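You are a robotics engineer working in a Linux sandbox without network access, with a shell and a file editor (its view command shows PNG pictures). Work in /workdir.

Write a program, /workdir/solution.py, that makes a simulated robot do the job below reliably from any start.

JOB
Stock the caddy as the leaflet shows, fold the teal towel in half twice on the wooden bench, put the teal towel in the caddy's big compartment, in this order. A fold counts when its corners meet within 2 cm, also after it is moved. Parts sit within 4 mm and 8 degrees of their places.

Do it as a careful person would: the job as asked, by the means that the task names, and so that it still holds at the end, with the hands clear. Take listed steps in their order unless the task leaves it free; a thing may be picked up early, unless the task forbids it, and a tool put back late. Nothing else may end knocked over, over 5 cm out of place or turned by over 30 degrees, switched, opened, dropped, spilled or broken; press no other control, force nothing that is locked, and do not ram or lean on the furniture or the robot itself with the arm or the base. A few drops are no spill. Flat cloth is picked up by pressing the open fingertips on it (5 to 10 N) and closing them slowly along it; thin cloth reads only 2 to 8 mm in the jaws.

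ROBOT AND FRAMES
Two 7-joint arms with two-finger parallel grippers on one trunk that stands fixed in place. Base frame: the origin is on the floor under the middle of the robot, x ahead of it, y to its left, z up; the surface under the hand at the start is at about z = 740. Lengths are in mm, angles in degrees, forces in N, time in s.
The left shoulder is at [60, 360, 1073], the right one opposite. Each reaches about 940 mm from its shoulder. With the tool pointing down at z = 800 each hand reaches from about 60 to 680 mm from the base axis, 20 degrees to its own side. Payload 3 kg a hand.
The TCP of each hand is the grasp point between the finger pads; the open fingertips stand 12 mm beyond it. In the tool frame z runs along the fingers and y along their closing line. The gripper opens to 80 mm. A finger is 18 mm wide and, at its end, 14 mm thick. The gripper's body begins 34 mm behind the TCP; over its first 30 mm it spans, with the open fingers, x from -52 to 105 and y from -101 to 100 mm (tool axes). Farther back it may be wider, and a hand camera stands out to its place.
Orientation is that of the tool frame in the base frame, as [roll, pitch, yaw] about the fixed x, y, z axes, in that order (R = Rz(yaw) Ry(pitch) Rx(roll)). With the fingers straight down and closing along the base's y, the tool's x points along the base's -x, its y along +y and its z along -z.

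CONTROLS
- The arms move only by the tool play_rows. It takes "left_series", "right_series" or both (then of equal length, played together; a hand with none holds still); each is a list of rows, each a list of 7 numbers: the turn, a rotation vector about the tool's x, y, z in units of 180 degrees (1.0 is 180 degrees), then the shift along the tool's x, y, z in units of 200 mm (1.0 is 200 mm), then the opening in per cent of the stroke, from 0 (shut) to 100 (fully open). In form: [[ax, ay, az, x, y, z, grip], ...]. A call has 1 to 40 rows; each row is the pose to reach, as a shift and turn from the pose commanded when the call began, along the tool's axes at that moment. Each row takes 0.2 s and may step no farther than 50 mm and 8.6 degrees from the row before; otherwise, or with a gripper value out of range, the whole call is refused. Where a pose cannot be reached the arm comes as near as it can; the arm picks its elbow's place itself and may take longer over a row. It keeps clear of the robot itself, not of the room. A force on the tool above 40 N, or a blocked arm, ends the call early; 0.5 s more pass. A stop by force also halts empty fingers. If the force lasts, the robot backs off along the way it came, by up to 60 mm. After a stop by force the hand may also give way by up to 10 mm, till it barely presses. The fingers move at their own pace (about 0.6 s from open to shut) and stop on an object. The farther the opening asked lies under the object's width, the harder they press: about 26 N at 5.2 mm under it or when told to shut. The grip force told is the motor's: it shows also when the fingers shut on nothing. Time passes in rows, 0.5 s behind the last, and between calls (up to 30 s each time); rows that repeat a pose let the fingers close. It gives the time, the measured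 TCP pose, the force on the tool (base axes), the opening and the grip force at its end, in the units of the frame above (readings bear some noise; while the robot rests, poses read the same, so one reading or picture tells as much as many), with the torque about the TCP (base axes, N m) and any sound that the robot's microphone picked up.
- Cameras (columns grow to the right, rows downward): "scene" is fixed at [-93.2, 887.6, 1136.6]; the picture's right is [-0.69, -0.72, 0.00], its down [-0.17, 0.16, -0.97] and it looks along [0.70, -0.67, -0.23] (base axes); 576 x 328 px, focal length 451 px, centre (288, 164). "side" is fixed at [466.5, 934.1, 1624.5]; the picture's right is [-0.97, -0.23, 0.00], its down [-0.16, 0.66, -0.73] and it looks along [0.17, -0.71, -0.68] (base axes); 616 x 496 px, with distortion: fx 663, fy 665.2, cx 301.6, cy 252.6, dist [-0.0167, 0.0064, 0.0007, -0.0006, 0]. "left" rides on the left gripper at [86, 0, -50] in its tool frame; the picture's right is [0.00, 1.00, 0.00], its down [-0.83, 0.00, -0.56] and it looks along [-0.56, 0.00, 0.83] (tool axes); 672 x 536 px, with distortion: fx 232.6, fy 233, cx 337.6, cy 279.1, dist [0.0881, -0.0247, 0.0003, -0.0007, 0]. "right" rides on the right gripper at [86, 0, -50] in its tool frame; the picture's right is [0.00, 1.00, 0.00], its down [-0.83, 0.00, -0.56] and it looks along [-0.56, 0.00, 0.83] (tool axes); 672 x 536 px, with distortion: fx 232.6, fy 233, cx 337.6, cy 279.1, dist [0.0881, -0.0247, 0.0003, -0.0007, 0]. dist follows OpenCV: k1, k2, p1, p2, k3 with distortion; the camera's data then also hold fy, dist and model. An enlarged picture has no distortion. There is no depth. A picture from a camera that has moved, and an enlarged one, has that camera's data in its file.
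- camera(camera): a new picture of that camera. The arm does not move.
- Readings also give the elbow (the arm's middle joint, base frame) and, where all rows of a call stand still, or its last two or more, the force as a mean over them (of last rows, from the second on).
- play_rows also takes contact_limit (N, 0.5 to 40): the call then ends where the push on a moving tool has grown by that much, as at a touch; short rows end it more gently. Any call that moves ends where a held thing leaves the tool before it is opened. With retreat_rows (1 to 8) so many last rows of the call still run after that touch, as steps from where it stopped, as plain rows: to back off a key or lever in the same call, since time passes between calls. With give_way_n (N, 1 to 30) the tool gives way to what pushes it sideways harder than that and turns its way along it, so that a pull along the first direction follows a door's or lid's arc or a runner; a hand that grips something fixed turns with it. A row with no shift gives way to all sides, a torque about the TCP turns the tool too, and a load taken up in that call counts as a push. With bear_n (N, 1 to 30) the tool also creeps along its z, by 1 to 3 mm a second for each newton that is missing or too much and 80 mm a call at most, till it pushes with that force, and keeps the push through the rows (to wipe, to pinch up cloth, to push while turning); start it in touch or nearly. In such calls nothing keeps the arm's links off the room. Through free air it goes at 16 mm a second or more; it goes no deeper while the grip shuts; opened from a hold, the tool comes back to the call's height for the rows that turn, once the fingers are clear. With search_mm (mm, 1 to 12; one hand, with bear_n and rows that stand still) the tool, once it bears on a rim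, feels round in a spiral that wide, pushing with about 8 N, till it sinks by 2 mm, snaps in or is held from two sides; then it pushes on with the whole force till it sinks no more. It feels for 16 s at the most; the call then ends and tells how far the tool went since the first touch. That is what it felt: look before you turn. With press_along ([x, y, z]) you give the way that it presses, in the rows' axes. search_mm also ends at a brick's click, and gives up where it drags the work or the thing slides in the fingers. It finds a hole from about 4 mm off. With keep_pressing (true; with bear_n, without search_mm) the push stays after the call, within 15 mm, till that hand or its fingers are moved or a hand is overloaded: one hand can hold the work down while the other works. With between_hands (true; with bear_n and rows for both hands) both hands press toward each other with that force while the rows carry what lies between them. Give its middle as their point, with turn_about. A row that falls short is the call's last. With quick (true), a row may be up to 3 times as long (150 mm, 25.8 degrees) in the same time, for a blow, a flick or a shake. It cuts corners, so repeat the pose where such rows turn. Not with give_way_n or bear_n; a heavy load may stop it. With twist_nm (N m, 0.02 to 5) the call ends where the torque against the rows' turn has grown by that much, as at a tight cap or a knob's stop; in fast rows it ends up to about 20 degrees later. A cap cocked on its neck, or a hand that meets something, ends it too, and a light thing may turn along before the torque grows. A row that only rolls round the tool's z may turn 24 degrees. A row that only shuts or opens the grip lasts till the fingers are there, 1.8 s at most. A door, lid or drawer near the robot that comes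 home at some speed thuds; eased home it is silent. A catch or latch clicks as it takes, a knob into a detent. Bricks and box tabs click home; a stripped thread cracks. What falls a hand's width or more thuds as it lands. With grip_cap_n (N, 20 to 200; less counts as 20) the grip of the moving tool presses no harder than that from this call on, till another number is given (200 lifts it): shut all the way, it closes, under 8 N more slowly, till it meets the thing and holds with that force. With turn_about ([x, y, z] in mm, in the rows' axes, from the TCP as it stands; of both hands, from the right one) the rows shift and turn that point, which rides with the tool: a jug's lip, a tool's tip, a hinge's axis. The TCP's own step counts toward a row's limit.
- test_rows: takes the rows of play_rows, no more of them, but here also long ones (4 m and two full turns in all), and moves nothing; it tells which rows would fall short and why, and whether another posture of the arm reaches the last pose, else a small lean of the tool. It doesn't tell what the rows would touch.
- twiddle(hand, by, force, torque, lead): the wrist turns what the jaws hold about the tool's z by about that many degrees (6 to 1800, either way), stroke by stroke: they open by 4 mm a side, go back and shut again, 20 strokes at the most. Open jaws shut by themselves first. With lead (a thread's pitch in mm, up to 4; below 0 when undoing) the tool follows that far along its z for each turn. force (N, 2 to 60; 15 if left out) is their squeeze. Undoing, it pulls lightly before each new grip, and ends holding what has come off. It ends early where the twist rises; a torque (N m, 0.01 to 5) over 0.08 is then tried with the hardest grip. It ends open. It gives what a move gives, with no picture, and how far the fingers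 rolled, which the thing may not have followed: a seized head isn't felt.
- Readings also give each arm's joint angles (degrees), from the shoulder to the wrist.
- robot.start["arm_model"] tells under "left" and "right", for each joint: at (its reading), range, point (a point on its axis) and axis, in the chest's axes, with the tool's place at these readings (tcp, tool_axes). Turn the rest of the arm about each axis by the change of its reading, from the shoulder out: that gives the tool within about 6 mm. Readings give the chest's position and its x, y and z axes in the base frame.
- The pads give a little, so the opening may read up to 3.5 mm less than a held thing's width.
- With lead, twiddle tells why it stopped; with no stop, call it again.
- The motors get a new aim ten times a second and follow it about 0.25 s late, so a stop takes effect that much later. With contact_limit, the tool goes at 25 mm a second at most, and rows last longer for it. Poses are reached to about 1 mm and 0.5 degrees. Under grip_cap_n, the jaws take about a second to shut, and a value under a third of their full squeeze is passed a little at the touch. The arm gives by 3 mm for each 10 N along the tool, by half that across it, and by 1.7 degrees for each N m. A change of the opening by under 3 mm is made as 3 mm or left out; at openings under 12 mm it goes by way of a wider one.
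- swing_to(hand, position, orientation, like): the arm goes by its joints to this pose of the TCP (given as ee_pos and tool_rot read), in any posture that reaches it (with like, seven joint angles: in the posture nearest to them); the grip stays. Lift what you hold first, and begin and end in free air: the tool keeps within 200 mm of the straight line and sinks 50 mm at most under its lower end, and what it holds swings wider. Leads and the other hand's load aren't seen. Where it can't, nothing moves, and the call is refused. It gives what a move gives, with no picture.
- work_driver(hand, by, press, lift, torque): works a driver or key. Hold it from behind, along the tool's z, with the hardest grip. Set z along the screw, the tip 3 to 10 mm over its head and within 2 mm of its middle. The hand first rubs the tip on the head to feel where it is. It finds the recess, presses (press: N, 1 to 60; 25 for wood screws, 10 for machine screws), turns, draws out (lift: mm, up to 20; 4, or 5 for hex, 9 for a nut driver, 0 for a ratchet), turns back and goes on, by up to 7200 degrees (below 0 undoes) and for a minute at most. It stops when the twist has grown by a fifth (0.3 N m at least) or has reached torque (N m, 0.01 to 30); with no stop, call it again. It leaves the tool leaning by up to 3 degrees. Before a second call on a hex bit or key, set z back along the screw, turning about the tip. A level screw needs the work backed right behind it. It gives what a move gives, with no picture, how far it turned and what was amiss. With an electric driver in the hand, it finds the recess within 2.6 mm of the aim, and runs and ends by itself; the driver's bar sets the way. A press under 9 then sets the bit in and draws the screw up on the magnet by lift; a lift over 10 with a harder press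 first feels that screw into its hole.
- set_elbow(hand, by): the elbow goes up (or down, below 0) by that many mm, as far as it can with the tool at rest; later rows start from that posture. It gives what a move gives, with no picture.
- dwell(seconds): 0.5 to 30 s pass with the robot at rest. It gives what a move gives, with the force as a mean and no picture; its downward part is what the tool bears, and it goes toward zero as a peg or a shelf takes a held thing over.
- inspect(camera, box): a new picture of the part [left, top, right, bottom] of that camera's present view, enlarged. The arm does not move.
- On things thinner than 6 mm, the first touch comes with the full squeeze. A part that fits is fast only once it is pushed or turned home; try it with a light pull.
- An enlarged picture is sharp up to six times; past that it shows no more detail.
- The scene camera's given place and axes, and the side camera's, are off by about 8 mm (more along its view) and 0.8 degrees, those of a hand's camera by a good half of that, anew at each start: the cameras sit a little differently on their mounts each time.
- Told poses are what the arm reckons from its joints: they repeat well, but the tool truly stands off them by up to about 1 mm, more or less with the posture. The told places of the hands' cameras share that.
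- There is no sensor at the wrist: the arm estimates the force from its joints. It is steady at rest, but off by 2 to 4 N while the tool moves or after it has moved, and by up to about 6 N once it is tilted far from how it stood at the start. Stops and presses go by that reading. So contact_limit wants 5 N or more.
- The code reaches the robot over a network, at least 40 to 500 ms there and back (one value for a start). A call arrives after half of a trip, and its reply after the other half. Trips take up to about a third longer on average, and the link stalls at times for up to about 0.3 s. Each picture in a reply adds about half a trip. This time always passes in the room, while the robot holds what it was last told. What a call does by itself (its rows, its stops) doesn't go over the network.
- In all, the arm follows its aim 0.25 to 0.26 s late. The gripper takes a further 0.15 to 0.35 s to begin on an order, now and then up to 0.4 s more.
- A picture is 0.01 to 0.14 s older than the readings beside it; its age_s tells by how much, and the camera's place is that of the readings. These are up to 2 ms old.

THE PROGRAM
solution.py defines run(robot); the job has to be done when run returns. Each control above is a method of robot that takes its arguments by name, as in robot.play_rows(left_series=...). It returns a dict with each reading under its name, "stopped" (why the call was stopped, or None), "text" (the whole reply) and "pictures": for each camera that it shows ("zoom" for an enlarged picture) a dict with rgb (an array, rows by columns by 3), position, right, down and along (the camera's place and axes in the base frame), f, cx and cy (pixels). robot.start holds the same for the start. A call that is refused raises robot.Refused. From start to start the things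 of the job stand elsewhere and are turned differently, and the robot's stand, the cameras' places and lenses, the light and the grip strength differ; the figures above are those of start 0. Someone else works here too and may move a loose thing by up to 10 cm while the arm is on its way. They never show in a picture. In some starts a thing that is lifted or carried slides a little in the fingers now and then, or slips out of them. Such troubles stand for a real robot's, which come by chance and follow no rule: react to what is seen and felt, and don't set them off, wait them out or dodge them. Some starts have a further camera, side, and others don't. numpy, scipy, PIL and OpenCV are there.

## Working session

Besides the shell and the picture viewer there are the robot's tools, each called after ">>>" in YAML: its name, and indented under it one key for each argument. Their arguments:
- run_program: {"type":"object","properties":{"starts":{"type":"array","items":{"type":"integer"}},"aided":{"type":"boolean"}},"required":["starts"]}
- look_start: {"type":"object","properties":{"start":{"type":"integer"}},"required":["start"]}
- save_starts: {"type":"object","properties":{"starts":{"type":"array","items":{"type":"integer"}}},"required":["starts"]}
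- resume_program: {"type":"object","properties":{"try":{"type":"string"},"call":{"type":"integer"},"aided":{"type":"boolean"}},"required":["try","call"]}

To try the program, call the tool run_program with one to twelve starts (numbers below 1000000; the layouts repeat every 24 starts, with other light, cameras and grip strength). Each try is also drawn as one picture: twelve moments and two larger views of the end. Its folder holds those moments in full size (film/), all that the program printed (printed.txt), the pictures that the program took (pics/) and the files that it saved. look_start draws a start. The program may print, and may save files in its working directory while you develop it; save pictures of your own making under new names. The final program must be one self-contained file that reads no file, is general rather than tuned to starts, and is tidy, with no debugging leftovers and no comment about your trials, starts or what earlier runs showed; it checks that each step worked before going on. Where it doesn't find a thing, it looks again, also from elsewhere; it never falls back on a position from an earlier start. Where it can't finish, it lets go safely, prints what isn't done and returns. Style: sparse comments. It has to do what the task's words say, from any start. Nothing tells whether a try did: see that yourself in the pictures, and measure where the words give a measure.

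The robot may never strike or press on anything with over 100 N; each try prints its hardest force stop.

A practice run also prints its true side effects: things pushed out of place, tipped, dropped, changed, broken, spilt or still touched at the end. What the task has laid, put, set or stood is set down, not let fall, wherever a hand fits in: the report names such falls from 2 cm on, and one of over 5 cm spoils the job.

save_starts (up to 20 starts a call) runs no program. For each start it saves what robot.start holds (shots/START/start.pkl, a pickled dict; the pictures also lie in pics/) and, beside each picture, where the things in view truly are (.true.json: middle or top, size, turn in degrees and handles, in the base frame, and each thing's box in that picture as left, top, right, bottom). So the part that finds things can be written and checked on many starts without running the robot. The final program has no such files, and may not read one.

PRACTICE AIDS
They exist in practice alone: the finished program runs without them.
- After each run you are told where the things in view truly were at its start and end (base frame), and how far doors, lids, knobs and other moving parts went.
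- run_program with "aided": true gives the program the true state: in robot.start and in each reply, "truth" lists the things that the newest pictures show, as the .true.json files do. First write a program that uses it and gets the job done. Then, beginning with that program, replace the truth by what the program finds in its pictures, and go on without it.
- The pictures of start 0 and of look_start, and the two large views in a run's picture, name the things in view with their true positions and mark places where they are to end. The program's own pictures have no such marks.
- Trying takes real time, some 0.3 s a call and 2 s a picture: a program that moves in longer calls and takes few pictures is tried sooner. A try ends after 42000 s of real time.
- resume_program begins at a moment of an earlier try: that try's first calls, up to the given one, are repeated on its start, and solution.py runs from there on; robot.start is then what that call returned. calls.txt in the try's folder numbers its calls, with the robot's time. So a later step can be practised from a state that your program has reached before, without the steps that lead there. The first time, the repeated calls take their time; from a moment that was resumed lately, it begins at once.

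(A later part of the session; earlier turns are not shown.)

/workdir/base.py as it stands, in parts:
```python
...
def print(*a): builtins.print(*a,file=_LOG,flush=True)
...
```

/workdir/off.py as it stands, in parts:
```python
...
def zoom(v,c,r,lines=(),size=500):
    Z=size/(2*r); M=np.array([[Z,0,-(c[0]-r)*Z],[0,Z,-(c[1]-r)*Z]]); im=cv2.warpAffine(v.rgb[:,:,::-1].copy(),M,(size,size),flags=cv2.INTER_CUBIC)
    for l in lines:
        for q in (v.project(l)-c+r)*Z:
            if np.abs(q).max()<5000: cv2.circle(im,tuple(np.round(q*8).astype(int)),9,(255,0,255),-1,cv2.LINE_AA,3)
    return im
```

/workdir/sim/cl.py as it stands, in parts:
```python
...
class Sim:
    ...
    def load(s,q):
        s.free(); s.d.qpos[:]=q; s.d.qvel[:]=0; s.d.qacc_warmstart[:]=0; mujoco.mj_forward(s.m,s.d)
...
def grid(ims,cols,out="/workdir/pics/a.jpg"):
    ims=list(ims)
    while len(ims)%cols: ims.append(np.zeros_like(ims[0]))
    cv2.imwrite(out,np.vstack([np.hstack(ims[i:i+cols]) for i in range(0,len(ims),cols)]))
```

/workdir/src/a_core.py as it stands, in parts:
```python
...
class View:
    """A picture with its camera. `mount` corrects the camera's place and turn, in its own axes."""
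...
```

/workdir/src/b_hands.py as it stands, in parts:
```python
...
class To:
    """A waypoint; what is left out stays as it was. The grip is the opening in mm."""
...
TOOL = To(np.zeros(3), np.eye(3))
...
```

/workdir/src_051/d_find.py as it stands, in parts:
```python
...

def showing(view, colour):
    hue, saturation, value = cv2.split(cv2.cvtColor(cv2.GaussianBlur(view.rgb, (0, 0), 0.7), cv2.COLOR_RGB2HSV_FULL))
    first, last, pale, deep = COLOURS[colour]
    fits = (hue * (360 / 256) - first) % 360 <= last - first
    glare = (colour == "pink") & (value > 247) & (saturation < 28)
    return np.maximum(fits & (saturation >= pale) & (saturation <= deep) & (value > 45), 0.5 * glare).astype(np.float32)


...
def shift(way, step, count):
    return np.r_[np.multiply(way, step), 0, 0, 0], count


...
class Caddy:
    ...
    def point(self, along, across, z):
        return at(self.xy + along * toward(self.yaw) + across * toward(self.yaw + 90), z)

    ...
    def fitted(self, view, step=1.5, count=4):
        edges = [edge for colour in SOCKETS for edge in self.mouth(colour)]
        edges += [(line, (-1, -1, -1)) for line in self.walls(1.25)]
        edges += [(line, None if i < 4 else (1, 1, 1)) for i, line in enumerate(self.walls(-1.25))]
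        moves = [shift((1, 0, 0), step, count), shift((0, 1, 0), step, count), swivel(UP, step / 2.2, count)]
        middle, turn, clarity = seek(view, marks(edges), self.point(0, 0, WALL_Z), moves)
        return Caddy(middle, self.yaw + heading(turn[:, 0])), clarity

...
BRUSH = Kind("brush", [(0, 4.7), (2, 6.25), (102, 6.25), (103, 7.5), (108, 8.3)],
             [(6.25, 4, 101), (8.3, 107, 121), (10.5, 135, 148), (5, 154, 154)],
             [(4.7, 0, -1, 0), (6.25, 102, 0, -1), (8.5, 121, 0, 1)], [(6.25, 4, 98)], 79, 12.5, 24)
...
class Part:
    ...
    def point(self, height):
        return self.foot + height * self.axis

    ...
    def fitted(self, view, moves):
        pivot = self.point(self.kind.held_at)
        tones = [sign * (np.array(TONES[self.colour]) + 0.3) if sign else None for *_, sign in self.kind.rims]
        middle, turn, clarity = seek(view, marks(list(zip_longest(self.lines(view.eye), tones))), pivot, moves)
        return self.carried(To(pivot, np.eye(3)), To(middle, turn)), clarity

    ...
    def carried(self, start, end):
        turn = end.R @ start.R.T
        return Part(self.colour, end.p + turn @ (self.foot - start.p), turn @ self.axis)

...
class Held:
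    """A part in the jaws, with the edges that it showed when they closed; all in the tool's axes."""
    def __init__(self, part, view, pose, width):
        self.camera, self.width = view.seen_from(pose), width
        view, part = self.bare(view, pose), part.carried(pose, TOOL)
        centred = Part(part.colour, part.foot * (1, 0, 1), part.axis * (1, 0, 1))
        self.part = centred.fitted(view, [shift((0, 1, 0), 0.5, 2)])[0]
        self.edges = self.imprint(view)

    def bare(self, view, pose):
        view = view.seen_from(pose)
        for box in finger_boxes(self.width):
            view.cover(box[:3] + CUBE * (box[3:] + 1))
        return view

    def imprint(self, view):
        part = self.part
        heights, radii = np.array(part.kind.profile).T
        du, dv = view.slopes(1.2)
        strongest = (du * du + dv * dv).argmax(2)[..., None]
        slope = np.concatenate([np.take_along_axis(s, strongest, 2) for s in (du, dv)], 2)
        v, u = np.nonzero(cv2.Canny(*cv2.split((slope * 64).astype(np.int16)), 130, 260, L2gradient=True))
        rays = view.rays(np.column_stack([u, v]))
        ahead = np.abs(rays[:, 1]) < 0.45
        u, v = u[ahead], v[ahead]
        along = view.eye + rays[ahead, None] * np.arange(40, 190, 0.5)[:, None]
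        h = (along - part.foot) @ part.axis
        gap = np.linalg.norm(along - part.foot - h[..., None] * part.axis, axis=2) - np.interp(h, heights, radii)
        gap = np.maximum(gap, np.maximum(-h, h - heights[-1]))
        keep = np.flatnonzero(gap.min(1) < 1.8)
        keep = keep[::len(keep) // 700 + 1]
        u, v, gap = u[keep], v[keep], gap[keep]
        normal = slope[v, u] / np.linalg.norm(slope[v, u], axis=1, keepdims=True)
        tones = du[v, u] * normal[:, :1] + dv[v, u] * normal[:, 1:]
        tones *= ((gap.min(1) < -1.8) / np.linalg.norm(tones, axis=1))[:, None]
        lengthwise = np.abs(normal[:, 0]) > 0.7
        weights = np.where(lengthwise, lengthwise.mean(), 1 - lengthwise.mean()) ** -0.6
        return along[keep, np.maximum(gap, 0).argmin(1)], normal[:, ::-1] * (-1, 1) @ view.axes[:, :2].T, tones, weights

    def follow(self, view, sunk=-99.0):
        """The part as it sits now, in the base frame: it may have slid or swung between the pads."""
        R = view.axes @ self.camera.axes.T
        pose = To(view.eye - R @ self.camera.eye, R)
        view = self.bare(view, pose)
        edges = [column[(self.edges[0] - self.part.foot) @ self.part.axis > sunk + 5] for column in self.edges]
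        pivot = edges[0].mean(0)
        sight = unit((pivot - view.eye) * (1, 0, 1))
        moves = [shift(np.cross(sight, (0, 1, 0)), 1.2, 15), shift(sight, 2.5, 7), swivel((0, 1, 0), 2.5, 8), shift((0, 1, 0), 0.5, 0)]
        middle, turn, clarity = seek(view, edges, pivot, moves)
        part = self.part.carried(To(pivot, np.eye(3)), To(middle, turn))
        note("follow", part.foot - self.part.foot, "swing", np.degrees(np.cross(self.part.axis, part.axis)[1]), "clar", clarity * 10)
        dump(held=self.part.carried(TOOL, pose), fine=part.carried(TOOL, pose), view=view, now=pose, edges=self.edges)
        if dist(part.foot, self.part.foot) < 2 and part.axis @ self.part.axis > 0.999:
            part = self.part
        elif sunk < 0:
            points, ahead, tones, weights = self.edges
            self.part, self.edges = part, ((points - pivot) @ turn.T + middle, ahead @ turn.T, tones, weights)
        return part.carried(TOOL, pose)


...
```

View /workdir/pics/a.jpg

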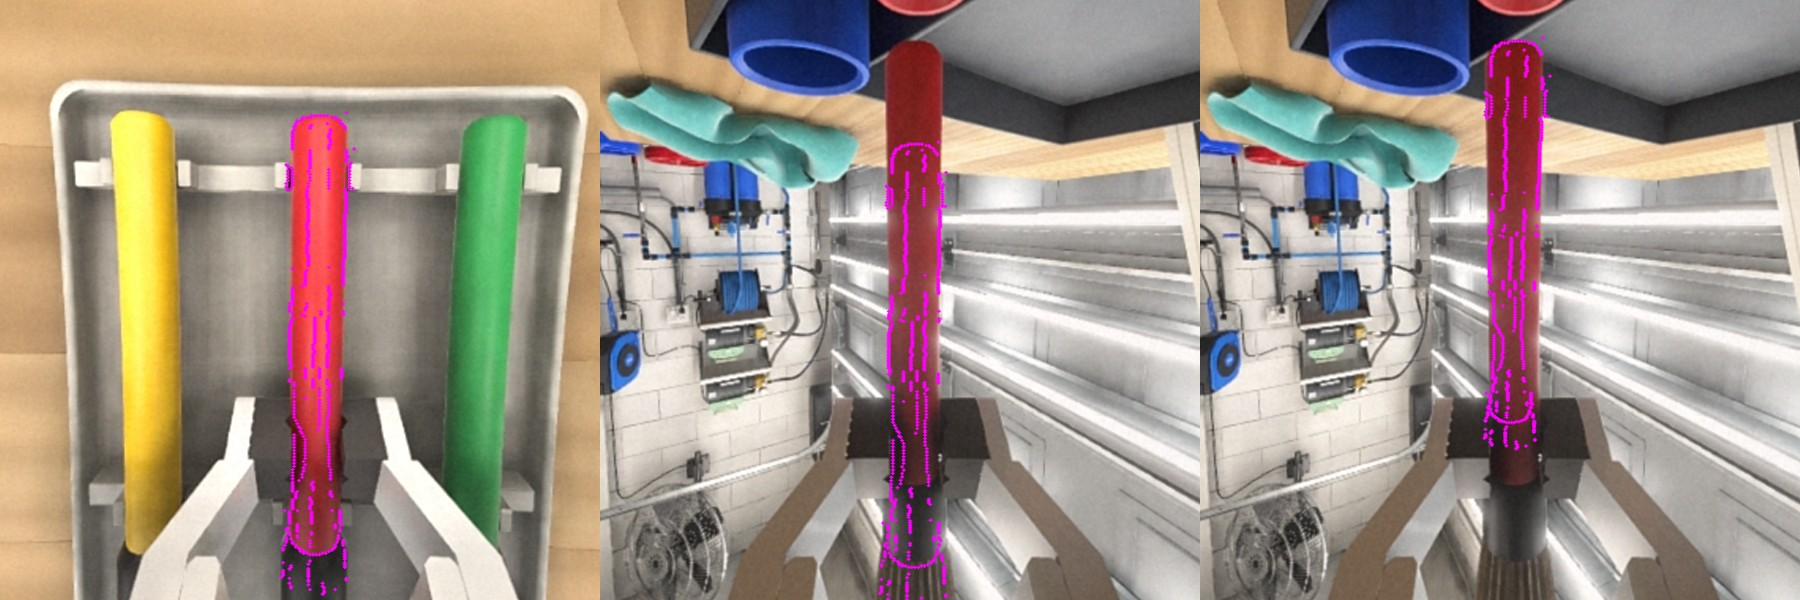

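```bash
cd /workdir && python3 - <<'E'
def sub(p,a,b):
    s=open(p).read(); assert s.count(a)==1,(p,a[:60],s.count(a)); open(p,'w').write(s.replace(a,b))
p='src/d_find.py'
sub(p,'''        view, part = self.bare(view, pose), part.carried(pose, TOOL)
        centred = Part(part.colour, part.foot * (1, 0, 1), part.axis * (1, 0, 1))
        self.part = centred.fitted(view, [shift((0, 1, 0), 0.5, 2)])[0]
        self.edges = self.imprint(view)
''','''        view, part = self.bare(view, pose), part.carried(pose, TOOL)
        centred = Part(part.colour, part.foot * (1, 0, 1), part.axis * (1, 0, 1))
        self.part = centred.fitted(view, [shift((0, 1, 0), 0.5, 2)])[0]
        self.edges = self.imprint(self.tinted(view))

    def tinted(self, view):
        """The view with a fourth channel that marks a brush's plain handle, which shade would leave without edges."""
        view = copy(view)
        view.rgb = np.dstack([view.rgb, showing(view, self.part.colour, 22) * 250 * (self.part.kind is BRUSH)])
        return view
''')
sub(p,'''        tones *= ((gap.min(1) < -1.8) / np.linalg.norm(tones, axis=1))[:, None]
''','''        tones[gap.min(1) > -1.8, :3] = 0
        tones[np.abs(tones[:, 3]) < 10, 3] = 0
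        tones /= np.linalg.norm(tones, axis=1, keepdims=True) + 1e-9
''')
sub(p,'''** -0.6
''','''** -0.6
        weights *= np.where(tones[:, 3], 1, WEAK)
''')
sub(p,'''        view = self.bare(view, pose)
        edges = [column''','''        view = self.tinted(self.bare(view, pose))
        edges = [column''')
sub(p,'1.2, 15), shift(sight, 2.5, 7)','1.2, 22), shift(sight, 2.5, 7)')
sub(p,'def showing(view, colour):','WEAK = 0.3\ndef showing(view, colour, darkest=45):')
sub(p,'(value > 45)','(value > darkest)')
E
cat > t_j8.py <<'E'
exec(open('off.py').read())
def mkview(d):
    v=View.__new__(View); v.__dict__.update(d); v.rgb=np.ascontiguousarray(v.rgb[...,:3].astype(np.uint8)); return v
def dump(**k): pass
CEN={"brush": 77, "bottle": 61, "jar": 24}
def cases(run,kinds=('red','green','yellow')):
    log=open(f'runs/{run}/log.txt').read().split('\n'); fs=sorted(glob.glob(f'runs/{run}/pics/*.png')); rgb=[cv2.imread(f)[:,:,::-1] for f in fs]
    ref=None
    for i,l in enumerate(log):
        w=l.split()
        if len(w)<3: continue
        if w[2]=='holds': fresh=True; width=float(w[3])
        if w[2]=='follow':
            o,t=pickle.load(open(f'runs/{run}/jaws%03d.pkl'%int(w[0]),'rb'))
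            if o['held']['colour'] not in kinds: continue
            v=mkview(o['view']); ks=[k for k,r in enumerate(rgb) if np.array_equal(r,v.rgb)]
            if not ks or not fresh: continue
            ref=rgb[ks[0]-1]; fresh=False
            yield dict(n=w[0],ref=ref,v=v,t=t,now=To(o['now']['p'],o['now']['R']),held=Part(o['held']['colour'],o['held']['foot'],o['held']['axis']),width=width,run=run,old=Part(o['held']['colour'],o['fine']['foot'],o['fine']['axis']))
if not os.path.exists('brush_cases.pkl'):
    C=[]
    for r in sorted(glob.glob('runs/04[56]_*')+glob.glob('runs/051_*')):
        try: C+=list(cases(r[5:]))
        except Exception as e: print(r,e)
    pickle.dump(C,open('brush_cases.pkl','wb'))
C=pickle.load(open('brush_cases.pkl','rb')); print(len(C))
WEAK=float(sys.argv[1]); E=[]
for c in C:
    v=c['v']; r=copy(v); r.rgb=np.ascontiguousarray(c['ref']); h=Held.__new__(Held); h.width=c['width']; h.part=c['held'].carried(c['now'],TOOL); h.camera=v
    h.edges=h.imprint(h.tinted(r)); f=h.follow(v).carried(TOOL,c['now'])
    e=lambda p:np.linalg.norm(p.point(77)-c['t']['centre']); tl=lambda p:np.degrees(np.arccos(min(p.axis[2],1)))
    E.append((e(c['held']),e(f),abs(tl(f)-c['t']['tilt'])))
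    if e(f)>4.5 or e(c['held'])>4.5 or abs(tl(f)-c['t']['tilt'])>2.5: print(c['run'],c['n'],f.colour,'prior %.1f old %.1f new %.1f'%(e(c['held']),e(c['old']),e(f)),'tilt %.1f/%d'%(tl(f),c['t']['tilt']))
print(np.mean(E,0))
E
python3 t_j8.py 0.3
```

```text
73
045_start1 45 red prior 0.7 old 1.5 new 12.1 tilt 5.0/0
045_start1 83 green prior 1.4 old 2.5 new 4.3 tilt 11.0/0
045_start12 46 red prior 1.0 old 0.8 new 6.7 tilt 4.2/0
045_start12 65 yellow prior 0.7 old 0.7 new 6.4 tilt 0.2/0
045_start12 84 green prior 1.1 old 0.6 new 9.0 tilt 15.3/0
045_start15 35 red prior 2.7 old 2.2 new 1.1 tilt 6.6/0
045_start17 48 green prior 0.9 old 2.7 new 22.1 tilt 7.6/0
045_start17 85 red prior 2.3 old 4.2 new 30.7 tilt 19.2/0
045_start17 123 red prior 2.8 old 2.8 new 23.6 tilt 10.0/0
045_start19 45 red prior 1.2 old 1.4 new 11.2 tilt 5.5/0
045_start19 87 red prior 1.0 old 2.0 new 13.2 tilt 8.1/0
045_start19 112 yellow prior 1.3 old 2.0 new 2.1 tilt 3.1/0
045_start19 150 yellow prior 1.4 old 1.7 new 8.5 tilt 1.2/0
045_start19 169 green prior 1.3 old 1.3 new 1.7 tilt 3.5/0
045_start3 35 red prior 5.4 old 2.0 new 0.5 tilt 9.5/7
045_start3 62 red prior 1.3 old 2.7 new 2.3 tilt 3.1/0
045_start3 85 yellow prior 2.1 old 1.4 new 16.5 tilt 20.1/3
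045_start3 104 green prior 1.5 old 2.7 new 20.5 tilt 8.8/0
045_start6 35 green prior 0.7 old 0.9 new 21.2 tilt 5.3/0
045_start6 54 yellow prior 1.1 old 1.1 new 2.4 tilt 6.2/0
045_start6 73 red prior 1.2 old 2.1 new 16.5 tilt 7.6/0
045_start9 45 red prior 2.4 old 4.7 new 11.3 tilt 4.6/0
045_start9 66 red prior 1.2 old 1.9 new 23.1 tilt 11.2/0
045_start9 93 green prior 1.7 old 1.2 new 4.2 tilt 13.5/0
046_start10 48 green prior 1.1 old 1.1 new 2.5 tilt 5.7/0
046_start10 67 yellow prior 1.1 old 1.1 new 7.3 tilt 9.0/0
046_start10 86 red prior 0.5 old 0.5 new 29.0 tilt 18.7/0
046_start15 65 red prior 2.4 old 2.2 new 2.8 tilt 2.0/8
046_start15 96 yellow prior 2.3 old 2.9 new 23.6 tilt 12.5/0
046_start17 48 red prior 2.2 old 2.3 new 5.3 tilt 12.9/0
046_start17 67 green prior 2.3 old 2.3 new 17.1 tilt 18.8/0
046_start17 86 yellow prior 1.9 old 2.0 new 3.6 tilt 7.6/0
046_start19 45 red prior 1.8 old 1.8 new 15.2 tilt 7.3/0
046_start19 64 yellow prior 1.6 old 1.6 new 2.4 tilt 5.1/0
046_start19 83 green prior 0.9 old 0.9 new 14.8 tilt 8.7/0
046_start2 44 green prior 0.6 old 0.6 new 6.7 tilt 16.9/0
046_start2 63 yellow prior 0.6 old 0.8 new 1.4 tilt 5.3/0
046_start2 82 red prior 1.4 old 1.3 new 15.5 tilt 7.8/0
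046_start4 57 yellow prior 0.6 old 0.6 new 3.7 tilt 7.9/1
046_start4 76 green prior 0.3 old 0.3 new 18.8 tilt 1.2/0
046_start7 35 green prior 0.9 old 0.9 new 28.2 tilt 15.5/0
046_start7 73 red prior 1.0 old 1.0 new 21.8 tilt 16.6/0
046_start8 35 green prior 3.2 old 3.2 new 3.5 tilt 6.0/0
046_start8 54 yellow prior 3.2 old 3.4 new 26.5 tilt 15.3/0
046_start8 73 red prior 1.6 old 1.6 new 12.3 tilt 4.8/0
051_start24 45 green prior 1.1 old 1.1 new 3.2 tilt 8.4/0
051_start24 64 red prior 1.6 old 1.6 new 26.1 tilt 16.8/0
051_start29 45 red prior 1.3 old 1.3 new 6.0 tilt 9.9/0
051_start29 64 yellow prior 1.7 old 1.7 new 27.9 tilt 19.9/0
051_start29 83 green prior 0.6 old 0.6 new 2.0 tilt 4.8/0
051_start35 35 red prior 2.9 old 3.3 new 27.0 tilt 11.4/0
051_start35 54 yellow prior 2.0 old 2.0 new 2.1 tilt 6.4/0
051_start35 73 green prior 2.3 old 2.7 new 3.1 tilt 9.9/1
051_start37 38 green prior 1.4 old 1.7 new 2.4 tilt 7.3/0
051_start37 59 yellow prior 5.7 old 2.4 new 8.8 tilt 0.8/3
051_start37 78 red prior 1.6 old 1.8 new 12.5 tilt 5.0/0
051_start40 35 green prior 1.2 old 1.2 new 27.9 tilt 14.4/0
051_start40 73 red prior 2.1 old 2.2 new 28.9 tilt 17.4/0
051_start42 73 green prior 0.9 old 0.9 new 20.9 tilt 9.1/0
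051_start44 35 red prior 1.8 old 1.5 new 3.0 tilt 3.5/0
051_start44 73 green prior 2.4 old 2.4 new 13.9 tilt 8.2/0
051_start47 35 red prior 19.5 old 22.2 new 7.4 tilt 2.6/4
[ 1.84 10.6   7.5 ]
```

```bash
cd /workdir && cat > t_j9.py <<'E'
exec(open('t_j8.py').read().split("WEAK=float")[0])
ims=[]
for c in [C[k] for k in (int(a) for a in sys.argv[1:])]:
    v=c['v']; r=copy(v); r.rgb=np.ascontiguousarray(c['ref']); h=Held.__new__(Held); h.width=c['width']; h.part=c['held'].carried(c['now'],TOOL); h.camera=v
    h.edges=h.imprint(h.tinted(r))
    for w,l in ((r,[h.edges[0]]),(v,[])):
        ims.append(zoom(w,np.array([337,300]),190,l,600)[:,200:400]); m=copy(w); m.rgb=np.repeat(h.tinted(w).rgb[...,3:].astype(np.uint8),3,2); ims.append(zoom(m,np.array([337,300]),190,[],600)[:,200:400])
grid(ims,8)
E
python3 t_j9.py 52 55 60 72
```

```text
73
```

View /workdir/pics/a.jpg

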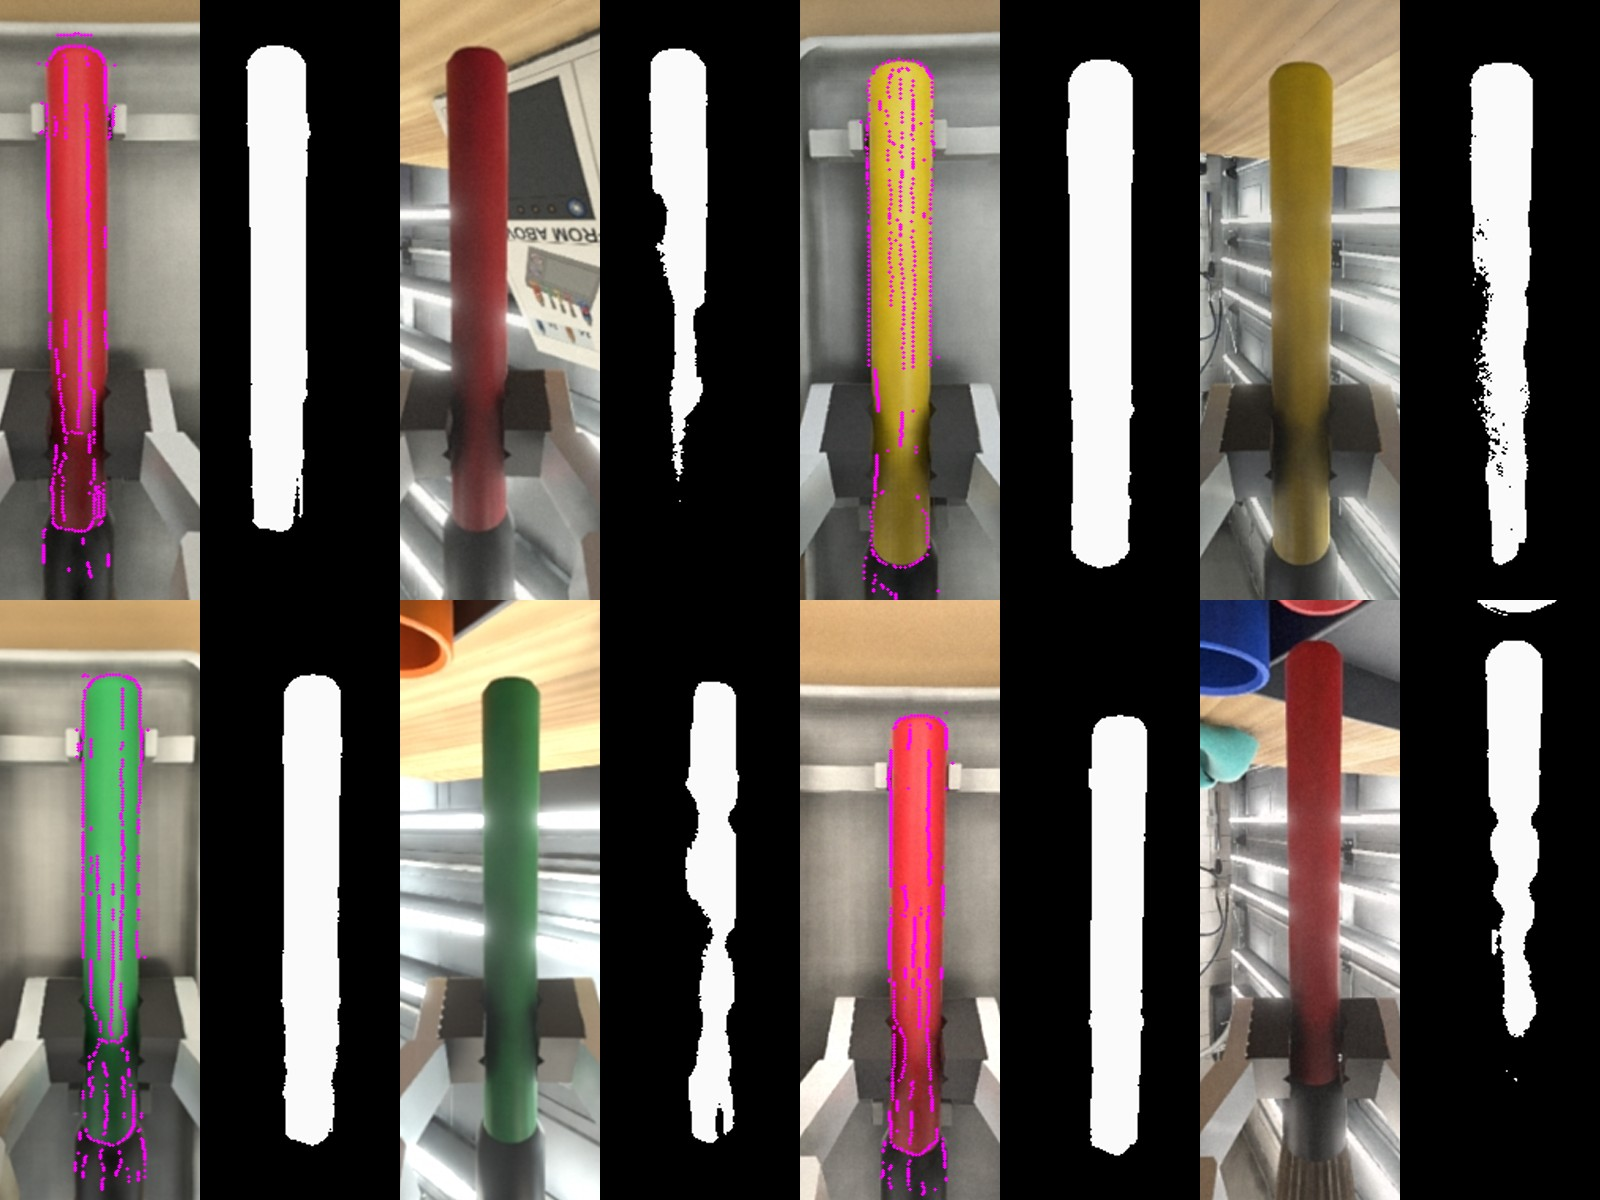

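```bash
cd /workdir && cp src_051/d_find.py src/ && wc -l src/*
```

```text
  164 src/a_core.py
  207 src/b_hands.py
  139 src/c_outline.py
  383 src/d_find.py
   69 src/e_room.py
  375 src/f_stock.py
  517 src/g_towel.py
   31 src/h_run.py
 1885 total
```

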